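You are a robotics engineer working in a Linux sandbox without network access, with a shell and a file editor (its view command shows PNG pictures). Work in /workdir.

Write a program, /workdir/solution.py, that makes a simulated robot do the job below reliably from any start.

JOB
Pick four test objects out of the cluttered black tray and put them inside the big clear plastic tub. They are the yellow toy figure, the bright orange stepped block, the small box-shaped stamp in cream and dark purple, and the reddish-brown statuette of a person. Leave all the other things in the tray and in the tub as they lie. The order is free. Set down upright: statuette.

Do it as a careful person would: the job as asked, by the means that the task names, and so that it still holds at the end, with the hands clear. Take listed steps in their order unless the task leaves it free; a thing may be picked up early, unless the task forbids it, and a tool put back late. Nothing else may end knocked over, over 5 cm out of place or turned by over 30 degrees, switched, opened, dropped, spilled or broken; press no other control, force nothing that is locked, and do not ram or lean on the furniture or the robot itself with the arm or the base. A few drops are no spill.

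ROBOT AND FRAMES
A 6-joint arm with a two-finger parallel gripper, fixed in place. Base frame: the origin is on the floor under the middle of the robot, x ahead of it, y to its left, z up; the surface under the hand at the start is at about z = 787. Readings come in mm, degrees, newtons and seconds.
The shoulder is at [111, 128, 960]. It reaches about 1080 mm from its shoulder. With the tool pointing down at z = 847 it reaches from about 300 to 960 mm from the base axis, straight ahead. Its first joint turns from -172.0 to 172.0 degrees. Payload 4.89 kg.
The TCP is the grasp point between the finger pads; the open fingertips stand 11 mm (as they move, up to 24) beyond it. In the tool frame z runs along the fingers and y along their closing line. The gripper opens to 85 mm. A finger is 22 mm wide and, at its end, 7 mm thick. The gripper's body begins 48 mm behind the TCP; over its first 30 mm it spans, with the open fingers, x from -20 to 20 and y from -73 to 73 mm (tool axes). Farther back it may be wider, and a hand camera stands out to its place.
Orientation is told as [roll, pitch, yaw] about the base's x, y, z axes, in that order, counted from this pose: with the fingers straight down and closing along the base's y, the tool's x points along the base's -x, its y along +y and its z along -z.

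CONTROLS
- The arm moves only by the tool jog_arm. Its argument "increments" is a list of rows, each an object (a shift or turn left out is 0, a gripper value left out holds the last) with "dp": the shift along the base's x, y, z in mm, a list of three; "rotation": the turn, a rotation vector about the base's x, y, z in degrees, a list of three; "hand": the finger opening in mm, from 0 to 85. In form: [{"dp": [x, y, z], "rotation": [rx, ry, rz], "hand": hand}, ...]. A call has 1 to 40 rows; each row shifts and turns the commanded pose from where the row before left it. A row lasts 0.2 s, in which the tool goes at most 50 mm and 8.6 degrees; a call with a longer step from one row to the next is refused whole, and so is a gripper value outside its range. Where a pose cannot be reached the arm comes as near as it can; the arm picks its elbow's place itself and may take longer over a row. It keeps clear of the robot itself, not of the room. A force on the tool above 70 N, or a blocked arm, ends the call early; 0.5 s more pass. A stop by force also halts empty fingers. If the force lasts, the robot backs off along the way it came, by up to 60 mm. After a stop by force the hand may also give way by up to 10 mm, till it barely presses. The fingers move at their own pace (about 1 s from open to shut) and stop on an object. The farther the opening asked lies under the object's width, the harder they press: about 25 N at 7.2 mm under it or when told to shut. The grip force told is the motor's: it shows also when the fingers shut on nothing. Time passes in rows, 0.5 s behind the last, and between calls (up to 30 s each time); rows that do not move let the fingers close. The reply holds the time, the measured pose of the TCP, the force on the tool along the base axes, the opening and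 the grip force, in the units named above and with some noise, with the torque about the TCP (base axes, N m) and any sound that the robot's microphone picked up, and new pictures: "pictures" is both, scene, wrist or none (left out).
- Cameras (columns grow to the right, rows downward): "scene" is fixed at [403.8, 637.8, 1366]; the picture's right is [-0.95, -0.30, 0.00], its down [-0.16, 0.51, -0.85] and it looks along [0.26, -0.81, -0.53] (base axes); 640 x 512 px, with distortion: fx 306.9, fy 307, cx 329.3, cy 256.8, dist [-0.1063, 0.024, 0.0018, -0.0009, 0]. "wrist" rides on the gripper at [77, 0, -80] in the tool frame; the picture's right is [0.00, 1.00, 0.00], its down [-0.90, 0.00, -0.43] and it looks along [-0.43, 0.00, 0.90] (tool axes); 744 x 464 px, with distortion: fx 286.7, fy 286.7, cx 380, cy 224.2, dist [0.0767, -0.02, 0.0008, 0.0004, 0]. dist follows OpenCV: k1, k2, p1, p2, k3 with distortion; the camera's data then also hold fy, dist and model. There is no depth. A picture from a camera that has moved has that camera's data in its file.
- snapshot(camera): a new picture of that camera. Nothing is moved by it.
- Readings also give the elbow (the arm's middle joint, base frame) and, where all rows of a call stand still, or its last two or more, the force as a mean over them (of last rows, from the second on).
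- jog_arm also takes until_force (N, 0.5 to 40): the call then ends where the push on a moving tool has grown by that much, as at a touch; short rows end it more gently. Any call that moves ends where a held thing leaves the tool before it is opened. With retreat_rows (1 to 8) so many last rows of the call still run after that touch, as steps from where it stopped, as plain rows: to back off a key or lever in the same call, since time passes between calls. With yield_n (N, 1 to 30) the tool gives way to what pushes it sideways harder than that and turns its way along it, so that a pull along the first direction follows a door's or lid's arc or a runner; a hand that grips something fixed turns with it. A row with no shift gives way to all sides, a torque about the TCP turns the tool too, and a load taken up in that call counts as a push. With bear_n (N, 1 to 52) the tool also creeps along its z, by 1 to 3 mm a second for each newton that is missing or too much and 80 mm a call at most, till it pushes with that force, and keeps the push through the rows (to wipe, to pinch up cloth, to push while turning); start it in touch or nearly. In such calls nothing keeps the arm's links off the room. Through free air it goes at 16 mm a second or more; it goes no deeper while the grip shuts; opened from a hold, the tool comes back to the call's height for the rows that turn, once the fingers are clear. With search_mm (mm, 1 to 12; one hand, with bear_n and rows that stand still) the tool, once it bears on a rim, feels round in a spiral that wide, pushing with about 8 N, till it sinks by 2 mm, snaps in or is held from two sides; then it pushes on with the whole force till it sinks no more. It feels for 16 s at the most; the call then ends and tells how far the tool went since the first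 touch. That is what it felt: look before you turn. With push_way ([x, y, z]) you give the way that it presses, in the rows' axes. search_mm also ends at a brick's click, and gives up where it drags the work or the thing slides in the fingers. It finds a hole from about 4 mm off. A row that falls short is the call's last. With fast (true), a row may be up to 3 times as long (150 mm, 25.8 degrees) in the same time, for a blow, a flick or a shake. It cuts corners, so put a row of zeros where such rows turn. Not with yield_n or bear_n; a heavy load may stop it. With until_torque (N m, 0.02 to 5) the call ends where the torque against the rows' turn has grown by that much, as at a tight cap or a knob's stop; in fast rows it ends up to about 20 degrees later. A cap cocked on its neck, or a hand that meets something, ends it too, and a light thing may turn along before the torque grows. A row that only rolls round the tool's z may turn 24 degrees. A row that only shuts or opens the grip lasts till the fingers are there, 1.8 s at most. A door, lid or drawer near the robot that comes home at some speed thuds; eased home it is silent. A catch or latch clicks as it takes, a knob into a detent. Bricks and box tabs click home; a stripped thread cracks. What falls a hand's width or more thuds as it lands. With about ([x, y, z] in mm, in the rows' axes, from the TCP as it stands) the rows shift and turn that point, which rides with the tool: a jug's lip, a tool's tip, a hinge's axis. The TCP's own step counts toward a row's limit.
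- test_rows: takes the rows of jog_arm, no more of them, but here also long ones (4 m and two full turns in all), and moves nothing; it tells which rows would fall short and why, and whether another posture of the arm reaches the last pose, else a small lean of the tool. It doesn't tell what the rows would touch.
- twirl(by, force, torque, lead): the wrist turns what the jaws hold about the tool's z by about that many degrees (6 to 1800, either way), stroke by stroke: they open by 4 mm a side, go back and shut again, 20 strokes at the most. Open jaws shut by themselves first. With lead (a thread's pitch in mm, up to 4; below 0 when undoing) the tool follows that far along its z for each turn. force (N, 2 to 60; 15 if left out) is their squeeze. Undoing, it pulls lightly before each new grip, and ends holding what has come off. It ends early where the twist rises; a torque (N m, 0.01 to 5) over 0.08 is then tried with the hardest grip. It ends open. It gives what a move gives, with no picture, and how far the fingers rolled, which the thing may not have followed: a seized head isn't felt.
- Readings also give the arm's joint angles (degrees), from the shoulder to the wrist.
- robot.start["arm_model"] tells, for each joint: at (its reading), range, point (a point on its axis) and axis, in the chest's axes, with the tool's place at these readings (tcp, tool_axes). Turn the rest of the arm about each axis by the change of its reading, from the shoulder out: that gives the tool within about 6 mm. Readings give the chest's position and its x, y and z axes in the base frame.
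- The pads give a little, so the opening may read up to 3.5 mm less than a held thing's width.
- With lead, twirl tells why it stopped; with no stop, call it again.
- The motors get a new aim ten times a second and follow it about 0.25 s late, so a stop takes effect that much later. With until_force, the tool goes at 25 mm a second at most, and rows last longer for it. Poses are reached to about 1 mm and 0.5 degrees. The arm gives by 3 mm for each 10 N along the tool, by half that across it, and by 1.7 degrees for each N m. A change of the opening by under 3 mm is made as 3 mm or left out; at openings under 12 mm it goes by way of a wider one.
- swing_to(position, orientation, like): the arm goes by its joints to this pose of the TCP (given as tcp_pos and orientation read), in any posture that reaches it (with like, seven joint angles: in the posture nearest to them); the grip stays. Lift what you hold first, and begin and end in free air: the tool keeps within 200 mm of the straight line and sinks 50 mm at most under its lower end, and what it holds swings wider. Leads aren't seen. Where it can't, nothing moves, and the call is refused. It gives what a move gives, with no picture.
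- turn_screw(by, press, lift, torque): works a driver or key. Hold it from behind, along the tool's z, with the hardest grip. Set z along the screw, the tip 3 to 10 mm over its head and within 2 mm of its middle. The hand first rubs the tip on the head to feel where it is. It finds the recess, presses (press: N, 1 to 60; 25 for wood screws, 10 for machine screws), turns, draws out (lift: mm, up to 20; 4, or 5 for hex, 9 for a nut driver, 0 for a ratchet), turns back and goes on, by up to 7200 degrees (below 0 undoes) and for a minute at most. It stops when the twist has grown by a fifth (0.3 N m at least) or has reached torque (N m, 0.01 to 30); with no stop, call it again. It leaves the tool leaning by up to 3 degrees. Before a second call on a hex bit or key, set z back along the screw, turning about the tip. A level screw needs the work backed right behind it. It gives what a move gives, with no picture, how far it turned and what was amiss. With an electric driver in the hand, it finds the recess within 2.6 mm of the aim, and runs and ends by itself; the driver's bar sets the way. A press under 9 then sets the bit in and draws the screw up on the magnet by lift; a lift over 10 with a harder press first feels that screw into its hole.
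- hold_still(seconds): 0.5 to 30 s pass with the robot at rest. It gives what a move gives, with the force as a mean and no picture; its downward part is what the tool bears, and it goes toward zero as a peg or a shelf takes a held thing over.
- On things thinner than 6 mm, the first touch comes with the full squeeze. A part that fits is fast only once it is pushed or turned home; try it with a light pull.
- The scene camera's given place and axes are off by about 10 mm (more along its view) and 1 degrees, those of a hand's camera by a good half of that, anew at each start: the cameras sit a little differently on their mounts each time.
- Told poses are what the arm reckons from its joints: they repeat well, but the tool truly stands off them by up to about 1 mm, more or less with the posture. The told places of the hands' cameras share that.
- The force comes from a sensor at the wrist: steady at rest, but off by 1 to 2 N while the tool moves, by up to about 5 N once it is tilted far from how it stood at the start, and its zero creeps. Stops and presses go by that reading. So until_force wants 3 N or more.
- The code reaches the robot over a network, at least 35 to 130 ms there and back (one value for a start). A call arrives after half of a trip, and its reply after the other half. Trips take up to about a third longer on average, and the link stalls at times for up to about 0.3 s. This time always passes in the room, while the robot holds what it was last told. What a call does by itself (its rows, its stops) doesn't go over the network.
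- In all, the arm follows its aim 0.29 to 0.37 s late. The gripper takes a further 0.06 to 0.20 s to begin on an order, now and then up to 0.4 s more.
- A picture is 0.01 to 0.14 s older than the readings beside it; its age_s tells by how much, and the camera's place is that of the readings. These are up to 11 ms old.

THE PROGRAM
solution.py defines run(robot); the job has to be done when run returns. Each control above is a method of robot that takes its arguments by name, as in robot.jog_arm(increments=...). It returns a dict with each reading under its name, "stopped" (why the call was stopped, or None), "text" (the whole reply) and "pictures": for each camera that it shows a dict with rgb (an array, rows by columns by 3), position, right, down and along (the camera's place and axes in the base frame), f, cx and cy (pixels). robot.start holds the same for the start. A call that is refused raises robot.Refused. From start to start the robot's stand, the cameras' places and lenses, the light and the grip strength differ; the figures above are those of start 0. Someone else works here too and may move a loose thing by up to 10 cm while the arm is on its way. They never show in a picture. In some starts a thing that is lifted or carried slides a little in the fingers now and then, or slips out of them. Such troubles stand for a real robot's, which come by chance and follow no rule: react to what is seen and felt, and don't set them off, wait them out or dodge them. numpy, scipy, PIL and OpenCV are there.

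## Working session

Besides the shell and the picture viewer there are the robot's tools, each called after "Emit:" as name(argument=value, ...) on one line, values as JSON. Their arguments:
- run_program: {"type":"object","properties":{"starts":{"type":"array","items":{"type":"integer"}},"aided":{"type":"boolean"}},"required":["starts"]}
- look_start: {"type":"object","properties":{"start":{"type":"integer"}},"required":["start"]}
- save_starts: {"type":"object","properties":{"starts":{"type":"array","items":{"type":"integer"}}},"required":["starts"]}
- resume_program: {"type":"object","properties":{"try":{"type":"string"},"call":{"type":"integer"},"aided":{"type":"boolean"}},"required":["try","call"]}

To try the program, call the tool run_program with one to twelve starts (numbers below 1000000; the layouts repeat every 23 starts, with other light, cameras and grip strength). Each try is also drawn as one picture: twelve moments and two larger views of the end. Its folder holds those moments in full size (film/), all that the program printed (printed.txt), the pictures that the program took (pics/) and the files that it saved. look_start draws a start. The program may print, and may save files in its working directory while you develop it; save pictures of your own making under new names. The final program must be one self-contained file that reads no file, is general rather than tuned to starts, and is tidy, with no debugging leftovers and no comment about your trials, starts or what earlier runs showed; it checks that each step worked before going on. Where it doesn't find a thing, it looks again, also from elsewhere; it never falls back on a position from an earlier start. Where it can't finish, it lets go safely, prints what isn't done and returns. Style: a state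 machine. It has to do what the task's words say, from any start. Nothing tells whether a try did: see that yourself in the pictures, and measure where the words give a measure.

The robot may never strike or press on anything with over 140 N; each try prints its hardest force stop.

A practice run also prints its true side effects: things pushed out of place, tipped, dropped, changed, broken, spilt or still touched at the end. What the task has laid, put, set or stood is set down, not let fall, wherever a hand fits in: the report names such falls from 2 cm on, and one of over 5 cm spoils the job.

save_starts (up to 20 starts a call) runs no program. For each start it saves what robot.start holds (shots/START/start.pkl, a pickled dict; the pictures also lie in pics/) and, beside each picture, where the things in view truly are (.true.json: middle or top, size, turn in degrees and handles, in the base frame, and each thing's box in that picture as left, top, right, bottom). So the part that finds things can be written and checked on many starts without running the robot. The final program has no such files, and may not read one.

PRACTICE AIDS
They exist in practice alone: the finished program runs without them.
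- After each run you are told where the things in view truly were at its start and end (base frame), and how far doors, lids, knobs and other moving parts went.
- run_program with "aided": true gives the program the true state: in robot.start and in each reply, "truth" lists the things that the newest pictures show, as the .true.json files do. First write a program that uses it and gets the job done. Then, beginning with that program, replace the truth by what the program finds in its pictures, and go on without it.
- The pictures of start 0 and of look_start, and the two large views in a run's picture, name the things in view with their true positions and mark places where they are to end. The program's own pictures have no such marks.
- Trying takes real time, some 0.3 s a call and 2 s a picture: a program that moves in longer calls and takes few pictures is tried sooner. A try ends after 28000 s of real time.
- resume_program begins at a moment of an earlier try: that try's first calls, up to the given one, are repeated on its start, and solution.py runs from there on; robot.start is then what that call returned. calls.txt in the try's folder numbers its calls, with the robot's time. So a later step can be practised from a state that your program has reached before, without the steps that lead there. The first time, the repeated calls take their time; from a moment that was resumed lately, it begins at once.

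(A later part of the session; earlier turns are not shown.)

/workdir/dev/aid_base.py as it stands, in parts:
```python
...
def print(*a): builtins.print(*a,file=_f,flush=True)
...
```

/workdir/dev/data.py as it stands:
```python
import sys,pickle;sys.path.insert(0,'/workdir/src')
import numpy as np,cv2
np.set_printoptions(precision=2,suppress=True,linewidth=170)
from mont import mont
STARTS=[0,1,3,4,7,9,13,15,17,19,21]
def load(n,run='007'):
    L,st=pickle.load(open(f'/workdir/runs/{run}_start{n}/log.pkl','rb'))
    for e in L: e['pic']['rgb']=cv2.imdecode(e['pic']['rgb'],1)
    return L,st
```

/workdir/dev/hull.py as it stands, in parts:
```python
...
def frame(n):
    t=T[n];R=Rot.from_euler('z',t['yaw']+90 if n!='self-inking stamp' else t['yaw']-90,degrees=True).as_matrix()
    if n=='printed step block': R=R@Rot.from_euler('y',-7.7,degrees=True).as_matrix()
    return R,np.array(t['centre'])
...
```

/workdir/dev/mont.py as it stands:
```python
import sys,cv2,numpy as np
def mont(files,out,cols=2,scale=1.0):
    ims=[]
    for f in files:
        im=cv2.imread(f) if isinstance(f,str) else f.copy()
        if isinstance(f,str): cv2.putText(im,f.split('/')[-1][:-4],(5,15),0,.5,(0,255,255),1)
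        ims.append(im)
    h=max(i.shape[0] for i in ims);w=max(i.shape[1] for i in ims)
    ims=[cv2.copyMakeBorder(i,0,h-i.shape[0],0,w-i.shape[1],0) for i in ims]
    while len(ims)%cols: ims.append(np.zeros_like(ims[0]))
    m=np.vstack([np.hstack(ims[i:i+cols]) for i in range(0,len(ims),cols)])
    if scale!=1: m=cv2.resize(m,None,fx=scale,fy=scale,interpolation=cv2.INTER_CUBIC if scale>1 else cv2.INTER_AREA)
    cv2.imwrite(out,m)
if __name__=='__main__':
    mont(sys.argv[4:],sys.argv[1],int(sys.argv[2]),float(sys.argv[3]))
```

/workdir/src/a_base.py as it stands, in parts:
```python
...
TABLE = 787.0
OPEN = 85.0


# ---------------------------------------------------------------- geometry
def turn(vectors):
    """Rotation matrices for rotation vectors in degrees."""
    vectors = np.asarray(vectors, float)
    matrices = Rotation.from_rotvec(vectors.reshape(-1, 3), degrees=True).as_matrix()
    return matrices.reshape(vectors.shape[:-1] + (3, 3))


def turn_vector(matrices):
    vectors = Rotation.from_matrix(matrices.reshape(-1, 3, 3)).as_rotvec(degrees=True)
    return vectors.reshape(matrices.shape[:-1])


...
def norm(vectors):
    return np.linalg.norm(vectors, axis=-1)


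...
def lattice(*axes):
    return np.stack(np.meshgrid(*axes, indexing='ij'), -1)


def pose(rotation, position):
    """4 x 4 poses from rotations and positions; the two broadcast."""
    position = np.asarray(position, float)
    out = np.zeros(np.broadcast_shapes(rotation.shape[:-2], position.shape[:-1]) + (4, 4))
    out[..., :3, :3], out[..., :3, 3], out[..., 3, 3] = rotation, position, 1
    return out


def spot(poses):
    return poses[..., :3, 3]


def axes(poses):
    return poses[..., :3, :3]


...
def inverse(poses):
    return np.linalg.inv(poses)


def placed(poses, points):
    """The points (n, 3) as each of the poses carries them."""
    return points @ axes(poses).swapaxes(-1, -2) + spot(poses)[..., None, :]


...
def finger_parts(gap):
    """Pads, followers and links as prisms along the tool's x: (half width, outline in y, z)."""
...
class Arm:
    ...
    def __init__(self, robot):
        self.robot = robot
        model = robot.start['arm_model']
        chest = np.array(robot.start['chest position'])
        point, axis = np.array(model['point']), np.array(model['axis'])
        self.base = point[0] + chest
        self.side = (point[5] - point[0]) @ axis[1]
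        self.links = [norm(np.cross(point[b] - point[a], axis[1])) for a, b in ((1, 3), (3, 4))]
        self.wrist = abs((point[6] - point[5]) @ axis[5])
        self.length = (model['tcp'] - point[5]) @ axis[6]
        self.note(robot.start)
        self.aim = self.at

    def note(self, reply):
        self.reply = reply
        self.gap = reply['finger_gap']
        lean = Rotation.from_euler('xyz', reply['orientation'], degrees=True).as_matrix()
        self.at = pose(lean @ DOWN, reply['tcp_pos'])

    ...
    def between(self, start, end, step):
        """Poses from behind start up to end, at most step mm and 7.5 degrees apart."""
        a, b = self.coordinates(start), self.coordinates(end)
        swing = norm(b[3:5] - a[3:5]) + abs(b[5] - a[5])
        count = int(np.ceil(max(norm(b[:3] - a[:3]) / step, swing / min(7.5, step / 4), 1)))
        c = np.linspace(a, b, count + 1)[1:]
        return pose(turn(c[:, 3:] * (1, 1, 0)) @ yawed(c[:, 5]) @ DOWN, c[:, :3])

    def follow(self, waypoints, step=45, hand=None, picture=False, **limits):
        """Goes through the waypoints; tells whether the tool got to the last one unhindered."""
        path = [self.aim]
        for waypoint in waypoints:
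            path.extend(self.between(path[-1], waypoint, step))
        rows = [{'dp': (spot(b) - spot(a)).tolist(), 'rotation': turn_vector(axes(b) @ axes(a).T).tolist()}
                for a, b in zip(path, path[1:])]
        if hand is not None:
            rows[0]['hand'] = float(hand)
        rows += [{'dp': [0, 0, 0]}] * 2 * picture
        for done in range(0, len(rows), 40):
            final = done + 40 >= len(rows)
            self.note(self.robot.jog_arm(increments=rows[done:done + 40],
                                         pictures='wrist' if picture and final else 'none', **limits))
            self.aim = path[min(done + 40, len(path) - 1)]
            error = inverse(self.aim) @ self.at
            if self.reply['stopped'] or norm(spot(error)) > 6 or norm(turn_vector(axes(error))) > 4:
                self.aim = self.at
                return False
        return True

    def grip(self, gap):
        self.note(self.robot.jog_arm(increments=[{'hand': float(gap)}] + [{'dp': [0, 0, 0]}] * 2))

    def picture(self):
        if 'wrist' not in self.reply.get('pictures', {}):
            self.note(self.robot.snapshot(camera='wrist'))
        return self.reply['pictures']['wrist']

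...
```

View /workdir/dev/t.png

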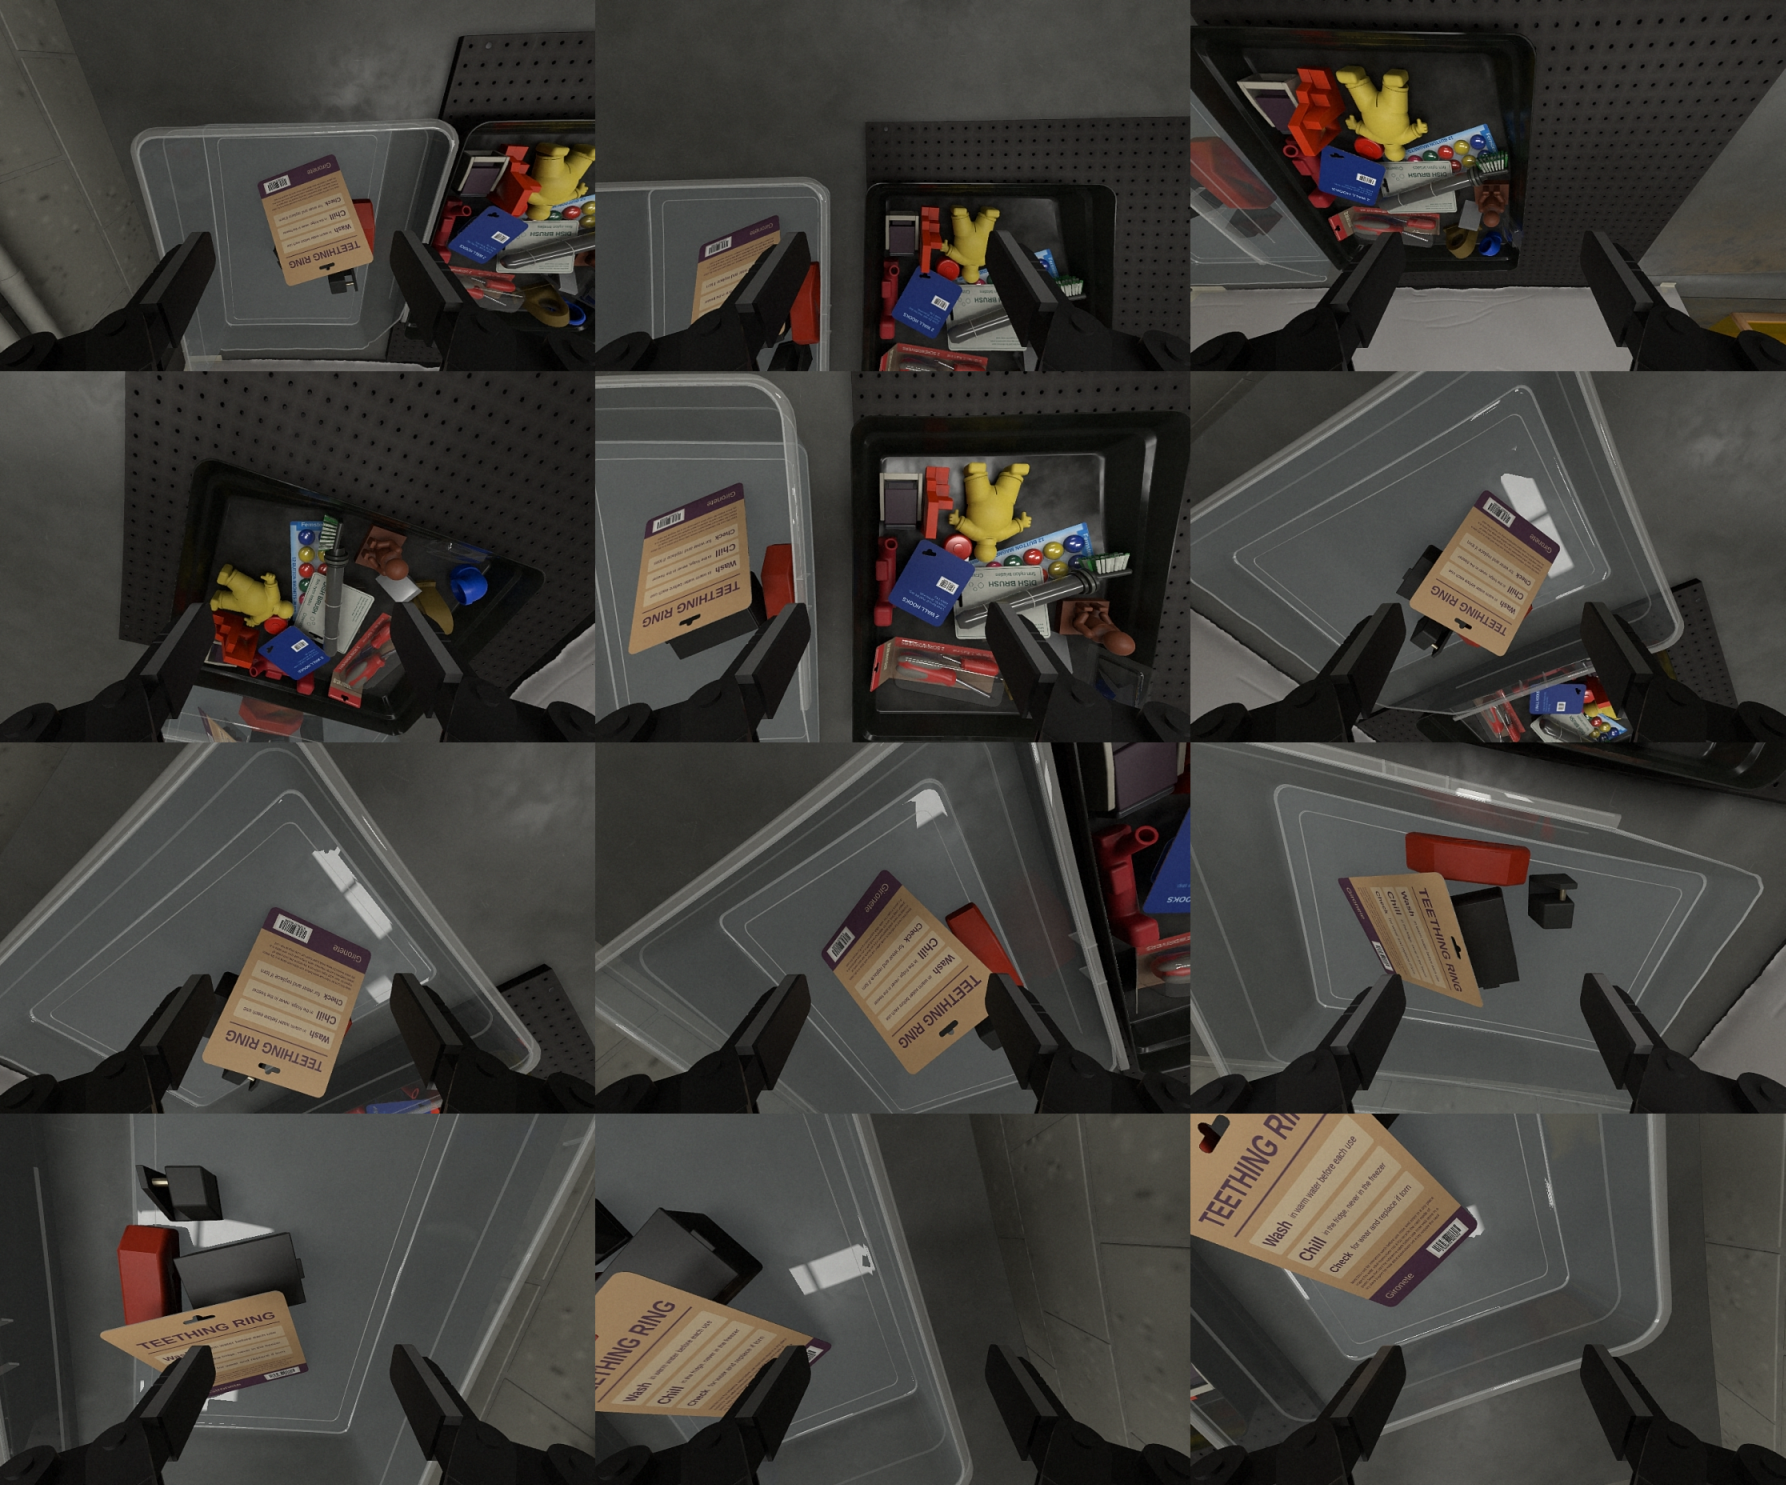

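```bash
cd /workdir/src; python - <<'EOF'
s=open('a_base.py').read()
s=s.replace("""        self.note(robot.start)
        self.aim = self.at
""","""        self.note(robot.start)
""")
a=s.index("        path = [self.aim]");b=s.index("    def grip(self")
s=s[:a]+'''        path = [self.at]
        for waypoint in waypoints:
            path.extend(self.between(path[-1], waypoint, step))
        while len(path) > 1:
            rows = [{'dp': (spot(b) - spot(a)).tolist(), 'rotation': turn_vector(axes(b) @ axes(a).T).tolist()}
                    for a, b in zip(path, path[1:39])]
            path = path[len(rows):]
            shown = picture and len(path) == 1
            if hand is not None:
                rows[0]['hand'] = float(hand)
            self.note(self.robot.jog_arm(increments=rows + STILL * 2 * shown,
                                         pictures='wrist' if shown else 'none', **limits))
            error = inverse(path[0]) @ self.at
            if self.reply['stopped'] or norm(spot(error)) > 8 or norm(turn_vector(axes(error))) > 4:
                return False
        return True

'''+s[b:]
s=s.replace("[{'hand': float(gap)}] + [{'dp': [0, 0, 0]}] * 2","[{'hand': float(gap)}] + STILL * 2")
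s=s.replace("OPEN = 85.0\n","OPEN = 85.0\nSTILL = [{'dp': [0, 0, 0]}]\n")
s=s.replace("""        if 'wrist' not in self.reply.get('pictures', {}):
            self.note(self.robot.snapshot(camera='wrist'))
""","""        if 'wrist' not in self.reply['pictures']:
            self.note(self.robot.jog_arm(increments=STILL * 2, pictures='wrist'))
""")
open('a_base.py','w').write(s)
EOF
cat > b_camera.py <<'EOF'


# ---------------------------------------------------------------- the hand camera

class Camera:
    """The hand camera's lens, its place on the tool and its colour balance."""

    def __init__(self, picture, tool):
        self.matrix = np.array([[picture['f'], 0, picture['cx']],
                                [0, picture.get('fy', picture['f']), picture['cy']], [0, 0, 1.0]])
        self.dist = np.array(picture.get('dist', np.zeros(5)), float)
        self.shape = picture['rgb'].shape[:2]
        self.error = np.eye(4)
        self.balance = np.ones(3, np.float32)
        self.told_mount = inverse(tool) @ self.told(picture)

    @staticmethod
    def told(picture):
        left, _, right = np.linalg.svd(np.array([picture[k] for k in ('right', 'down', 'along')], float).T)
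        return pose(left @ right, picture['position'])

    @property
    def mount(self):
        return self.told_mount @ self.error

    def pixels(self, points):
        """Columns and rows of points that are given in the camera's frame."""
        k1, k2, p1, p2, k3 = self.dist.tolist()
        (fx, _, cx), (_, fy, cy) = self.matrix[:2].tolist()
        depth = np.maximum(points[..., 2], 1e-2)
        x, y = (points[..., 0] / depth).clip(-3, 3), (points[..., 1] / depth).clip(-3, 3)
        square = np.minimum(x * x + y * y, 3.0)
        gain = 1 + square * (k1 + square * (k2 + square * k3)) + 2 * (p1 * y + p2 * x)
        return (x * gain + p2 * square) * fx + cx, (y * gain + p1 * square) * fy + cy

    def rays(self, pixels):
        flat = cv2.undistortPoints(np.array(pixels, float).reshape(-1, 1, 2), self.matrix, self.dist)[:, 0]
        return np.c_[flat, np.ones(len(flat))]

    def hidden(self, gap):
        """The pixels that the gripper covers at this opening."""
        mask = np.zeros(self.shape, np.uint8)
        palm = (20, np.array([(-40, -50), (40, -50), (40, -82), (-40, -82)]))
        for half, outline in finger_parts(gap) + [palm]:
            rim = np.linspace(outline, np.roll(outline, 1, 0), 6).reshape(-1, 2)
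            corners = np.vstack([np.insert(rim, 0, x, 1) for x in (-half, half)])
            pixels = np.stack(self.pixels(placed(inverse(self.mount), corners)), 1)
            cv2.fillConvexPoly(mask, cv2.convexHull(pixels.round().astype(np.int32)), 1)
        return cv2.dilate(mask, np.ones((7, 7))) > 0

    def calibrate(self, views):
        """Corrects the mount so that features matched between views lie on crossing rays."""
        sift = cv2.SIFT_create(2500, contrastThreshold=0.02, enable_precise_upscale=True)
        features = []
        for view in views:
            grey = cv2.cvtColor(view.rgb, cv2.COLOR_RGB2GRAY)
            grey = cv2.convertScaleAbs(grey, alpha=np.clip(220 / np.percentile(grey, 99), 1, 3))
            keys, codes = sift.detectAndCompute(grey, np.uint8(~self.hidden(view.gap)))
            small = np.array([key.size < 12 for key in keys])
            features.append((self.rays([key.pt for key in keys])[small],
                             np.sqrt(codes / codes.sum(1, keepdims=True))[small]))
        owners, rays = [], []
        for i, j in itertools.combinations(range(len(views)), 2):
            if norm(spot(views[i].told) - spot(views[j].told)) > 30:
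                likeness = features[i][1] @ features[j][1].T
                best = likeness.argmax(1)
                second, first = (1 - np.partition(likeness, -2, axis=1)[:, -2:]).T
                good = (first < 0.56 * second) & (likeness.argmax(0)[best] == np.arange(len(best)))
                owners += [(i, j)] * int(good.sum())
                rays.append(np.stack([features[i][0][good], features[j][0][best[good]]], 1))
        owners, rays, told = np.array(owners), np.vstack(rays), np.array([view.told for view in views])

        def misses(error, used):
            eyes = (told @ pose(turn(error[:3]), error[3:]))[owners[used]]
            sights = np.einsum('nkij,nkj->nki', axes(eyes), rays[used])
            normals = np.cross(sights, (spot(eyes[:, 1]) - spot(eyes[:, 0]))[:, None])
            lines = np.einsum('nkij,nki->nkj', axes(eyes), normals[:, ::-1])
            return self.matrix[0, 0] * np.sum(normals[:, 0] * sights[:, 1], 1) / norm(lines[..., :2].reshape(-1, 4))

        error = np.zeros(6)
        for gate, scale in ((25, 3), (6, 1), (2, 0.5), (1.2, 0.3)):
            used = np.abs(misses(error, slice(None))) < gate
            error = optimize.least_squares(lambda e: np.r_[misses(e, used), 0.3 * e[:3], 0.03 * e[3:]],
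                                           error, loss='cauchy', f_scale=scale).x
        self.error = pose(turn(error[:3]), error[3:])
        return used.sum()


class View:
    """One picture of the hand camera."""

    def __init__(self, camera, picture, gap):
        self.camera, self.gap = camera, gap
        self.rgb, self.told = np.array(picture['rgb'], np.uint8), camera.told(picture)
        self.layers = {}

    @property
    def eye(self):
        return self.told @ self.camera.error

    def layer(self, maker):
        """What the maker derives from the picture, worked out once."""
        if maker not in self.layers:
            self.layers[maker] = maker(self)
        return self.layers[maker]

    def pixels(self, points):
        return self.camera.pixels(np.float32(points - spot(self.eye)) @ np.float32(axes(self.eye)))

    def sample(self, image, points):
        return lookup(image, *self.pixels(points))


def lookup(image, columns, rows):
    """The image at these places, 0 outside it."""
    flat = [np.float32(a).reshape(-1, a.shape[-1]) for a in (columns, rows)]
    parts = [cv2.remap(image, flat[0][i:i + 30000], flat[1][i:i + 30000], cv2.INTER_LINEAR)
             for i in range(0, len(flat[0]), 30000)]
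    return np.concatenate(parts).reshape(columns.shape + image.shape[2:])


def blur(image, sigma):
    return cv2.GaussianBlur(image, (0, 0), sigma)


def uncovered(view):
    return np.float32(~view.camera.hidden(view.gap))
EOF
cd ../dev; cat >> data.py <<'EOF'
import glob,types
def module(*extra):
    src=''.join(open(f).read() for f in sorted(glob.glob('/workdir/src/[a-z]_*.py')))
    open('/workdir/dev/_all.py','w').write(src)
    import importlib,_all;return importlib.reload(_all)
S=module();globals().update({k:v for k,v in vars(S).items() if not k.startswith('__')})
SHIFT={n:np.array([50,0,0] if n in(0,3,6,9,23) else [0,-50,0] if n in (1,4,7,10,12,24) else [0,0,0.]) for n in range(30)}
def views(n,cal=True):
    import os
    L,st=load(n);cam=Camera(L[0]['pic'],L[0]['at']);V=[]
    for e in L:
        v=View(cam,e['pic'],e['gap']);v.tag=e['tag'];v.at=e['at'];V.append(v)
    f=f'/workdir/dev/cal{n}.npy'
    if cal:
        if not os.path.exists(f): cam.calibrate(V[:19]);np.save(f,cam.error)
        cam.error=np.load(f)
    if hasattr(cam,'whiten'): cam.whiten(V[:7])
    return V,L[-1]['T'],st
def vec(T): return np.r_[turn_vector(axes(T)),spot(T)]
EOF
python - <<'EOF'
from data import *
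import time
for n in STARTS:
    V,T,st=views(n,False);cam=V[0].camera;o=[]
    for sel in (V[:7],V[:13],V[:19]):
        t=time.time();k=cam.calibrate(sel);o.append((vec(cam.error),k,round(time.time()-t,1)))
    np.save(f'cal{n}.npy',cam.error)
    print(n,o[2],'d7',o[0][0]-o[2][0],o[0][1:],'d13',o[1][0]-o[2][0],o[1][1])
EOF
```

```text
0 (array([ 0.04, -0.37, -0.07,  0.17,  1.07, -5.4 ]), np.int64(2581), 4.4) d7 [ 0.02 -0.05  0.    0.99  0.24  0.37] (np.int64(565), 1.4) d13 [ 0.05 -0.04 -0.02  0.2   0.32 -0.07] 1632
1 (array([-0.41, -0.22, -0.57, -0.14,  2.25, -0.1 ]), np.int64(3323), 4.2) d7 [-0.07  0.01 -0.01  0.   -0.4  -0.06] (np.int64(793), 1.8) d13 [-0.01 -0.    0.    0.    0.06 -0.11] 1881
3 (array([-0.56,  0.51,  0.18,  0.56,  0.26, -3.51]), np.int64(2052), 5.1) d7 [-0.   -0.03  0.02  0.32  0.01  0.56] (np.int64(447), 1.2) d13 [ 0.   -0.01 -0.    0.08 -0.03  0.13] 1327
4 (array([-0.74,  0.45,  0.24, -1.84,  4.85, 10.37]), np.int64(2309), 7.1) d7 [-0.08 -0.08  0.02  0.44 -0.95 -0.12] (np.int64(466), 1.6) d13 [-0.02 -0.03 -0.01  0.11 -0.03 -0.01] 1311
7 (array([-0.13,  0.52, -0.27, -0.35, -2.23, 13.95]), np.int64(2319), 4.3) d7 [-0.13  0.13  0.04 -0.99 -0.48  0.34] (np.int64(498), 1.5) d13 [-0.02  0.02  0.02 -0.08 -0.14 -0.02] 1368
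9 (array([-0.22, -0.18, -0.09,  0.48,  3.53, 14.95]), np.int64(2244), 5.6) d7 [-0.03 -0.02  0.01  0.19 -0.42 -0.06] (np.int64(426), 1.6) d13 [-0.01 -0.01  0.01  0.05 -0.08  0.13] 1307
13 (array([-0.17, -0.12,  0.62,  2.06,  4.1 , -5.53]), np.int64(2413), 3.0) d7 [ 0.02  0.05  0.   -0.21  0.35  0.05] (np.int64(643), 1.1) d13 [ 0.02 -0.   -0.01  0.04  0.04 -0.02] 1496
15 (array([ 0.18, -0.31,  0.37,  2.11, -0.67,  3.62]), np.int64(1552), 4.2) d7 [-0.03  0.02 -0.02  0.05  0.14  0.37] (np.int64(263), 1.0) d13 [ 0.01 -0.01 -0.03  0.17 -0.09 -0.03] 853
17 (array([ 0.01, -0.28,  0.05, -2.28, -5.36, -8.89]), np.int64(2032), 4.0) d7 [ 0.06  0.   -0.02  0.01  0.51  0.06] (np.int64(401), 1.3) d13 [ 0.02  0.   -0.01 -0.04 -0.03  0.25] 1123
19 (array([ 0.02, -0.16,  0.91, -1.5 , -5.27, 11.4 ]), np.int64(2236), 5.4) d7 [-0.16 -0.    0.08  0.36 -1.22  0.84] (np.int64(427), 1.1) d13 [ 0.01  0.01 -0.04 -0.15 -0.49  1.18] 1263
21 (array([ 0.71, -0.2 ,  0.17,  3.69, -1.  ,  5.19]), np.int64(2556), 7.1) d7 [ 0.02  0.04  0.   -0.16  0.14 -0.22] (np.int64(518), 1.7) d13 [-0.01  0.03  0.01 -0.23 -0.03 -0.1 ] 1428
```

```bash
cd /workdir/dev; cat > tub1.py <<'EOF'
from data import *
def ridge(v):
    g=np.log(blur(np.float32(v.rgb).min(2),.8)+10)
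    t=cv2.morphologyEx(g,cv2.MORPH_TOPHAT,cv2.getStructuringElement(cv2.MORPH_ELLIPSE,(9,9)))
    sat=blur(np.float32(v.rgb),3);sat=(sat.max(2)-sat.min(2))/(sat.max(2)+5)
    return np.dstack([np.clip((t-.05)/.15,0,1)*(sat<.25)*v.layer(uncovered),v.layer(uncovered)])
xs=np.arange(560,1240,2.5);ys=np.arange(-600,-60,2.5);zs=np.arange(784,950,2.5)
G=np.float32(lattice(xs,ys,zs));A=np.zeros(G.shape[:3]+(2,),np.float32)
for n in (0,1,13,17,21):
    V,T,st=views(n)
    for i in (0,1,2,5,6,7,8,9,10,11,12): A+=V[i].sample(ridge(V[i]),G+SHIFT[n])
M=A[...,0]/(A[...,1]+4);np.save('tubM.npy',M)
EOF
time python tub1.py; cat > tub2.py <<'EOF'
from data import *
M=np.load('tubM.npy');xs=np.arange(560,1240,2.5);ys=np.arange(-600,-60,2.5);zs=np.arange(784,950,2.5)
def show(M,ax,u,v,s=3,step=50,hi=.7):
    m=M.max(ax);a=M.argmax(ax)/M.shape[ax]
    im=cv2.applyColorMap(np.uint8(a*235+20),cv2.COLORMAP_TURBO)*np.clip((m[...,None]-.2)/(hi-.2),0,1)
    im=cv2.resize(np.uint8(im),None,fx=s,fy=s,interpolation=0)
    for a in u:
        if a%step==0:
            i=int((a-u[0])/2.5*s+1);cv2.putText(im,str(int(a)),(0,i+4),0,.4,(255,255,255),1)
            for b in v:
                if round(b)%step==0 or (ax!=2 and (b-784)%25==0):
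                    j=int((b-v[0])/2.5*s+1);cv2.circle(im,(j,i),1,(255,255,255),-1);cv2.putText(im,str(int(b)),(j-12,10),0,.35,(255,255,255),1)
    return im
top=show(M,2,xs,ys,4);a=show(M[:,:70],1,xs,zs,4);b=show(M[:,-50:],1,xs,zs,4)
cv2.imwrite('t.png',np.hstack([a,top,b]))
EOF
python tub2.py
```

```text
real	0m25.978s
user	0m22.290s
sys	0m3.823s
```

View /workdir/dev/t.png

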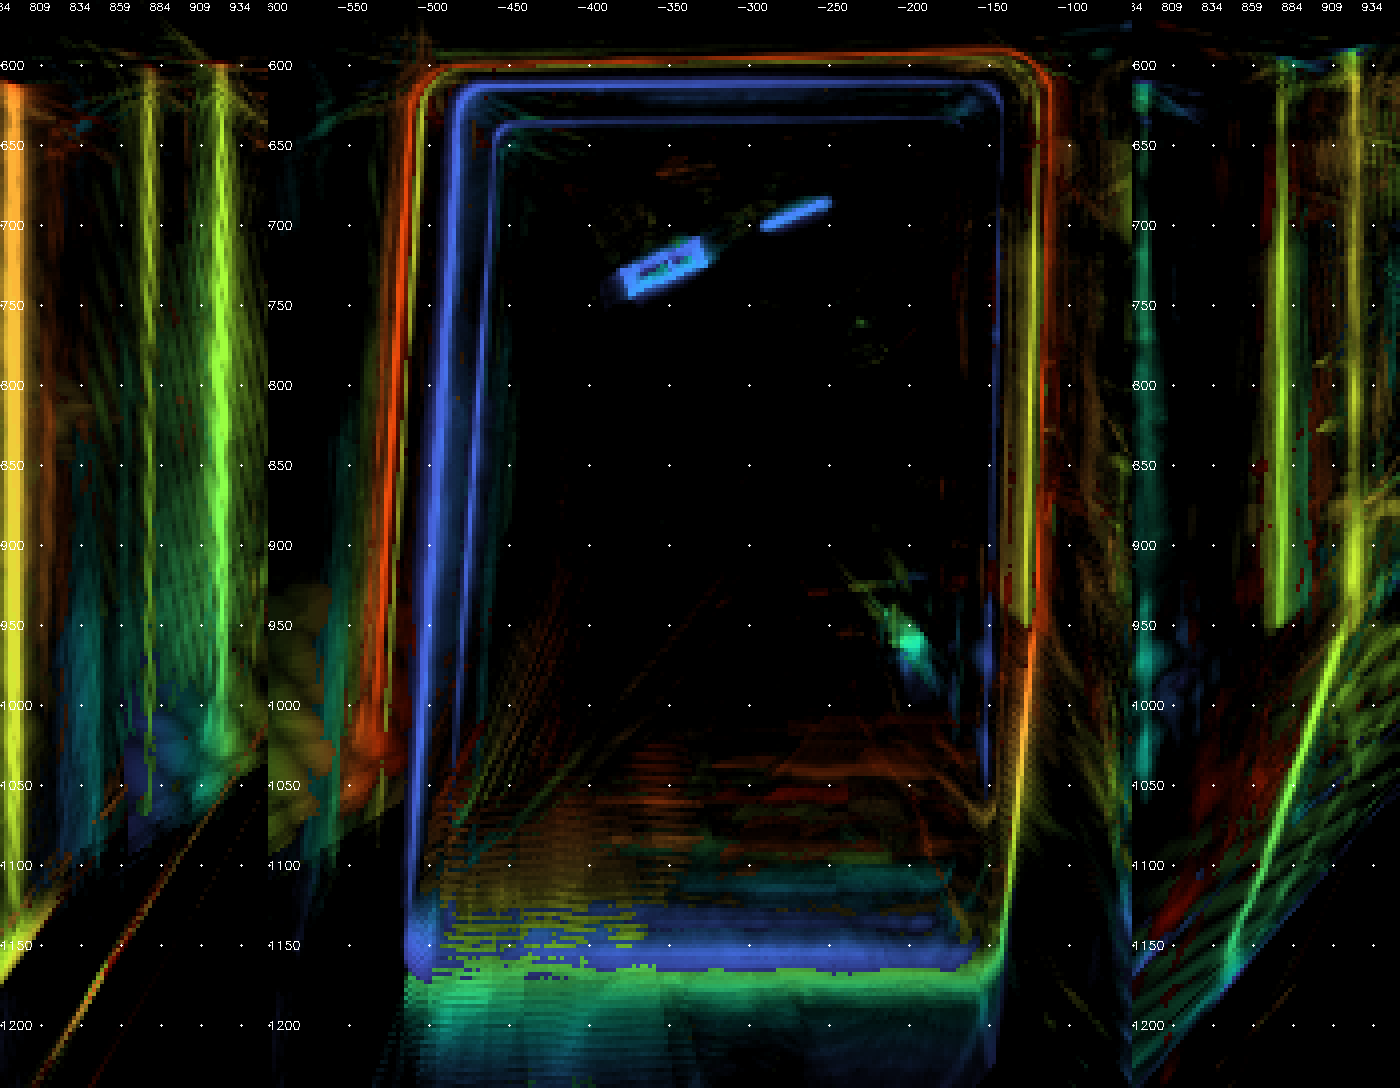

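```bash
cd /workdir/dev; cat > tray1.py <<'EOF'
from data import *
def edge(v):
    g=np.log(blur(np.float32(v.rgb).max(2),1.)+6)
    m=np.hypot(cv2.Sobel(g,-1,1,0),cv2.Sobel(g,-1,0,1))/8
    sat=blur(np.float32(v.rgb),3);sat=(sat.max(2)-sat.min(2))/(sat.max(2)+15)
    return np.dstack([np.clip((m-.02)/.08,0,1)*(sat<.25)*v.layer(uncovered),v.layer(uncovered)])
xs=np.arange(560,1140,2.5);ys=np.arange(-110,400,2.5);zs=np.arange(784,900,2.5)
G=np.float32(lattice(xs,ys,zs));A=np.zeros(G.shape[:3]+(2,),np.float32)
for n in (0,13,17,21):
    V,T,st=views(n)
    for i in (1,2,3,4,5,13,14,15,16,19,22,23,24,25,26,27,28): A+=V[i].sample(edge(V[i]),G+SHIFT[n])
M=A[...,0]/(A[...,1]+4)
exec(open('tub2.py').read().split('\n',2)[2].split('top=')[0])
top=show(M,2,xs,ys,4,hi=.8);a=show(M[:,:40],1,xs,zs,4,hi=.8);b=show(M[:,-40:],1,xs,zs,4,hi=.8);c=show(M[:36],0,ys,zs,4,hi=.8)
mont([np.hstack([a,top,b,cv2.copyMakeBorder(c,0,top.shape[0]-c.shape[0],0,0,0)])],'t.png',1)
EOF
time python tray1.py
```

```text
real	0m23.035s
user	0m20.794s
sys	0m2.318s
```

View /workdir/dev/t.png

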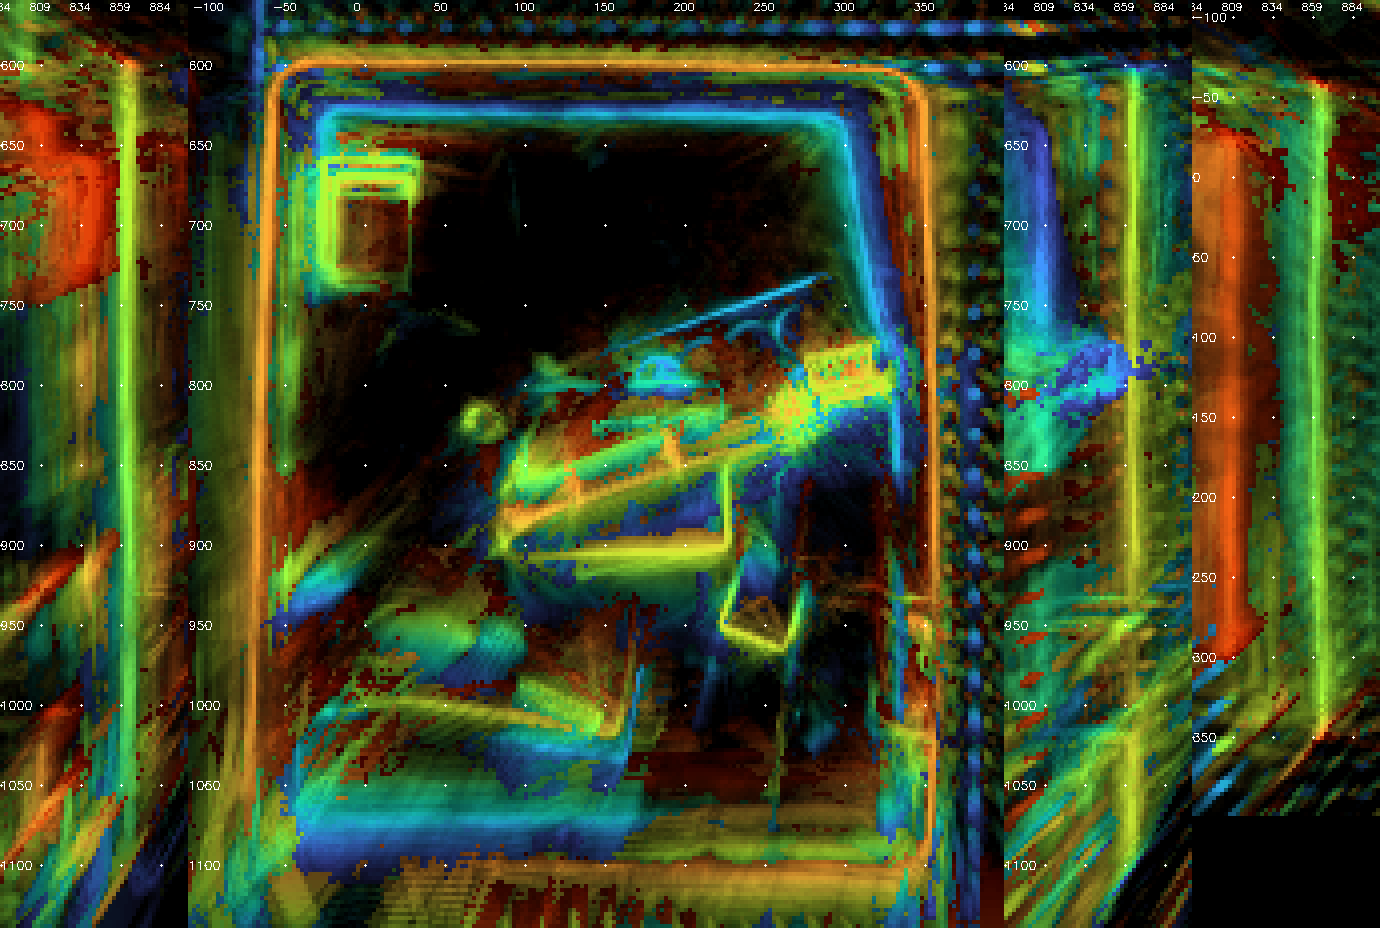

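```bash
cd /workdir/runs; ls 005_start1; for n in 1 3 4 5 6 7 8 9 10 11 12; do echo "== $n"; grep -h "^grip\|^lift\|^carry\|^low\|left the tool" 005_start$n/printed.txt | python -c "
import sys,re
prev=None
for l in sys.stdin:
    if 'left the tool' in l: print('    LEFT',l[-75:].strip());continue
    m=re.match(r'(\w+) ([\d.]+) (\[.*?\]).* gap ([\d.]+) ([\d.]+) \| obj rel (\[.*?\]) (\[.*?\]) (\S+) (\S+)',l)
    if not m: continue
    rel=[float(x) for x in m[6].strip('[]').split()]
    if m[1]=='grip': g=m[4];t=m[2];prev=rel;last=l;continue
    if prev and abs(rel[2]-prev[2])>2.5: print('  gap',g,'t0',t,m[1],m[2],m[3],'gap',m[4],'rel',prev,'->',rel,m[7],m[8],m[9])
    prev=rel
"; done 2>&1 | cut -c1-200 | head -70
```

```text
calls.txt
film
film.png
pics
printed.txt
solution.py
== 1
  gap 53.6 t0 15.9 lift 17.3 [881.3, 244.6, 887.5] gap 52.8 rel [1.0, 0.0, -11.0] -> [2.0, 0.0, -14.0] [883.0, 245.0, 874.0] -90.0 1
  gap 32.8 t0 45.6 carry 53.9 [735.0, -468.9, 989.9] gap 33.1 rel [-6.0, 1.0, -27.0] -> [0.0, 7.0, -33.0] [735.0, -462.0, 957.0] -179.0 0
    LEFT e measured one [ 760. -150.  990.] [746.3, -102.0, 989.6] [-0.6, 0.1, 0.0]
  gap 67.6 t0 73.8 carry 79.3 [746.3, -102.0, 989.6] gap 17.7 rel [10.0, -1.0, -14.0] -> [-24.0, 36.0, -125.0] [722.0, -66.0, 865.0] -122.0 10
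  gap 32.5 t0 93.6 lift 94.7 [693.0, -45.2, 889.9] gap 13.6 rel [-2.0, -3.0, -62.0] -> [-3.0, -3.0, -69.0] [690.0, -48.0, 821.0] 88.0 92
    LEFT the measured one [670. -46. 990.] [679.0, -46.2, 920.0] [-0.2, -0.3, 0.0]
  gap 32.5 t0 93.6 lift 95.8 [679.0, -46.2, 920.0] gap 0.0 rel [-3.0, -3.0, -69.0] -> [11.0, -2.0, -99.0] [690.0, -48.0, 821.0] 88.0 92
  gap 33.6 t0 106.0 lift 108.6 [669.5, -48.3, 984.2] gap 32.8 rel [2.0, -1.0, -57.0] -> [22.0, -1.0, -163.0] [692.0, -49.0, 821.0] 85.0 92
  gap 33.6 t0 106.0 carry 110.5 [760.7, -149.9, 989.7] gap 32.8 rel [22.0, -1.0, -163.0] -> [-69.0, 101.0, -169.0] [692.0, -49.0, 821.0] 85.0 92
    LEFT he measured one [ 805. -480.  846.] [804.2, -477.1, 859.2] [0.1, 0.2, 0.3]
  gap 33.6 t0 106.0 low 115.9 [804.2, -477.1, 859.2] gap 0.0 rel [-104.0, 411.0, -169.0] -> [-112.0, 428.0, -38.0] [692.0, -49.0, 821.0] 85.0 92
== 3
    LEFT he measured one [ 716. -405.  835.] [710.6, -395.4, 907.3] [0.8, 0.3, 0.6]
  gap 65.3 t0 72.1 low 82.6 [710.6, -395.4, 907.3] gap 0.0 rel [-2.0, -8.0, -19.0] -> [7.0, -13.0, -96.0] [718.0, -408.0, 811.0] -167.0 0
== 4
  gap 32.8 t0 47.0 carry 55.3 [734.0, -470.0, 990.0] gap 32.8 rel [-5.0, 1.0, -26.0] -> [0.0, 5.0, -33.0] [734.0, -465.0, 957.0] -180.0 0
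  gap 32.8 t0 47.0 low 57.2 [744.3, -489.8, 872.5] gap 32.8 rel [0.0, 5.0, -33.0] -> [-0.0, 5.0, -40.0] [744.0, -485.0, 833.0] -180.0 0
    LEFT w the measured one [691. -46. 871.] [691.0, -46.1, 869.2] [0.3, -0.2, 0.2]
  gap 37.6 t0 102.8 lift 103.9 [691.0, -46.1, 869.2] gap 0.0 rel [-21.0, 23.0, -34.0] -> [-22.0, 30.0, -48.0] [669.0, -16.0, 821.0] 72.0 92
  gap 37.6 t0 102.8 lift 105.6 [670.4, -46.1, 990.6] gap 0.0 rel [-22.0, 30.0, -48.0] -> [-1.0, 30.0, -170.0] [669.0, -16.0, 821.0] 72.0 92
== 5
== 6
== 7
    LEFT the measured one [862. 244. 990.] [863.4, 243.9, 982.0] [-0.1, 0.1, -0.1]
  gap 53.6 t0 16.5 lift 19.3 [863.4, 243.9, 982.0] gap 8.8 rel [2.0, 0.0, -11.0] -> [13.0, -11.0, -136.0] [876.0, 233.0, 846.0] -92.0 0
  gap 53.6 t0 16.5 carry 23.4 [759.2, -150.8, 990.7] gap 0.0 rel [13.0, -11.0, -136.0] -> [117.0, 384.0, -145.0] [876.0, 233.0, 846.0] -92.0 0
  gap 32.8 t0 41.0 lift 42.3 [702.7, 3.3, 897.7] gap 33.2 rel [-6.0, 1.0, -27.0] -> [-3.0, 2.0, -50.0] [700.0, 5.0, 848.0] -94.0 4
  gap 32.8 t0 41.0 carry 49.2 [735.2, -471.8, 990.9] gap 32.8 rel [-3.0, 1.0, -49.0] -> [-0.0, 34.0, -21.0] [735.0, -438.0, 970.0] -180.0 88
== 8
  gap 54.1 t0 17.9 carry 28.4 [870.3, -420.1, 989.8] gap 50.4 rel [0.0, 0.0, -10.0] -> [3.0, -1.0, -21.0] [873.0, -421.0, 969.0] -116.0 2
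    LEFT e measured one [ 880. -440.  862.] [874.1, -426.2, 947.7] [0.3, 0.0, -0.9]
  gap 54.1 t0 17.9 low 29.6 [874.1, -426.2, 947.7] gap 6.5 rel [3.0, -1.0, -21.0] -> [-1.0, -1.0, -114.0] [873.0, -427.0, 834.0] -127.0 0
  gap 32.8 t0 47.2 low 57.2 [745.4, -439.7, 871.8] gap 32.8 rel [0.0, 6.0, -26.0] -> [-0.0, 3.0, -33.0] [745.0, -437.0, 839.0] -180.0 1
    LEFT measured one [ 656. -385.  990.] [705.3, -271.6, 990.1] [-0.3, -0.1, -0.2]
  gap 63.7 t0 76.3 carry 84.1 [705.3, -271.6, 990.1] gap 21.3 rel [6.0, -1.0, -20.0] -> [-39.0, -34.0, -176.0] [666.0, -306.0, 814.0] -166.0 8
  gap 63.7 t0 76.3 low 87.0 [665.4, -404.9, 834.7] gap 0.0 rel [-39.0, -34.0, -176.0] -> [-0.0, 99.0, -21.0] [665.0, -306.0, 814.0] -164.0 8
  gap 60.1 t0 104.0 lift 107.0 [670.1, 2.9, 990.7] gap 60.1 rel [1.0, 0.0, -22.0] -> [-0.0, 0.0, -28.0] [670.0, 3.0, 963.0] 89.0 94
    LEFT he measured one [ 760. -150.  990.] [724.9, -91.1, 990.7] [-0.5, 0.1, 0.2]
  gap 60.1 t0 104.0 carry 108.6 [724.9, -91.1, 990.7] gap 11.7 rel [-0.0, 0.0, -28.0] -> [-27.0, 115.0, -170.0] [698.0, 24.0, 821.0] -81.0 92
== 9
  gap 53.5 t0 15.1 carry 22.5 [760.0, -149.9, 990.5] gap 51.5 rel [0.0, 1.0, -11.0] -> [2.0, -0.0, -18.0] [762.0, -150.0, 973.0] -91.0 1
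    LEFT the measured one [745. 135. 990.] [744.7, 134.9, 990.5] [-0.2, 0.4, -0.3]
  gap 64.7 t0 72.1 lift 75.3 [744.7, 134.9, 990.5] gap 40.0 rel [9.0, 1.0, -18.0] -> [14.0, 16.0, -166.0] [759.0, 151.0, 824.0] -72.0 0
  gap 59.9 t0 94.0 lift 97.0 [726.1, 32.0, 990.7] gap 59.9 rel [0.0, 0.0, -21.0] -> [-0.0, 0.0, -24.0] [726.0, 32.0, 967.0] 76.0 93
== 10
  gap 67.1 t0 75.6 low 87.7 [665.3, -455.1, 834.2] gap 67.1 rel [-0.0, -9.0, -15.0] -> [-0.0, -9.0, -12.0] [665.0, -464.0, 822.0] 179.0 8
== 11
  gap 60.5 t0 76.3 lift 78.0 [714.3, 134.9, 859.7] gap 57.2 rel [6.0, 1.0, -20.0] -> [5.0, 2.0, -25.0] [719.0, 137.0, 835.0] -92.0 5
== 12
  gap 53.4 t0 15.0 lift 18.6 [861.5, 243.7, 990.6] gap 51.5 rel [1.0, 0.0, -11.0] -> [2.0, 0.0, -17.0] [864.0, 244.0, 974.0] -91.0 1
    LEFT the measured one [715.  85. 860.] [716.3, 85.8, 868.2] [-1.6, -0.1, 23.4]
  gap 67.1 t0 73.2 lift 75.2 [716.3, 85.8, 868.2] gap 0.8 rel [10.0, -1.0, -14.0] -> [1.0, -1.0, -44.0] [717.0, 85.0, 824.0] -89.0 0
    LEFT ow the measured one [695.  85. 990.] [702.8, 85.6, 927.9] [0.3, 0.2, -0.1]
  gap 67.1 t0 73.2 lift 76.3 [702.8, 85.6, 927.9] gap 0.0 rel [1.0, -1.0, -44.0] -> [13.0, -1.0, -104.0] [716.0, 85.0, 824.0] -89.0 0
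    LEFT w the measured one [713.  85. 860.] [713.7, 84.1, 867.2] [-1.2, 0.3, 18.6]
  gap 64.4 t0 86.9 lift 88.4 [713.7, 84.1, 867.2] gap 12.1 rel [9.0, 1.0, -19.0] -> [7.0, -1.0, -43.0] [721.0, 83.0, 824.0] -89.0 0
  gap 64.4 t0 86.9 lift 90.1 [692.0, 85.0, 983.3] gap 0.0 rel [7.0, -1.0, -43.0] -> [28.0, -2.0, -159.0] [720.0, 83.0, 824.0] -88.0 0
    LEFT ow the measured one [717.  83. 860.] [718.0, 82.1, 864.6] [0.9, -0.2, 7.1]
  gap 62.8 t0 101.6 lift 103.1 [718.0, 82.1, 864.6] gap 26.5 rel [8.0, -0.0, -20.0] -> [5.0, -0.0, -41.0] [723.0, 82.0, 824.0] -90.0 0
    LEFT now the measured one [697.  83. 990.] [710.1, 82.1, 902.0] [0.1, 0.1, 0.4]
  gap 62.8 t0 101.6 lift 104.1 [710.1, 82.1, 902.0] gap 0.0 rel [5.0, -0.0, -41.0] -> [13.0, -1.0, -78.0] [723.0, 81.0, 824.0] -89.0 0
    LEFT the measured one [671. -46. 990.] [672.9, -46.1, 975.0] [0.1, -0.1, -0.2]
  gap 60.1 t0 114.9 lift 117.9 [672.9, -46.1, 975.0] gap 6.6 rel [0.0, 0.0, -20.0] -> [30.0, -1.0, -154.0] [703.0, -47.0, 821.0] 88.0 92
  gap 60.1 t0 114.9 carry 119.8 [759.7, -150.0, 989.9] gap 0.0 rel [30.0, -1.0, -154.0] -> [-57.0, 103.0, -169.0] [703.0, -47.0, 821.0] 88.0 92
```

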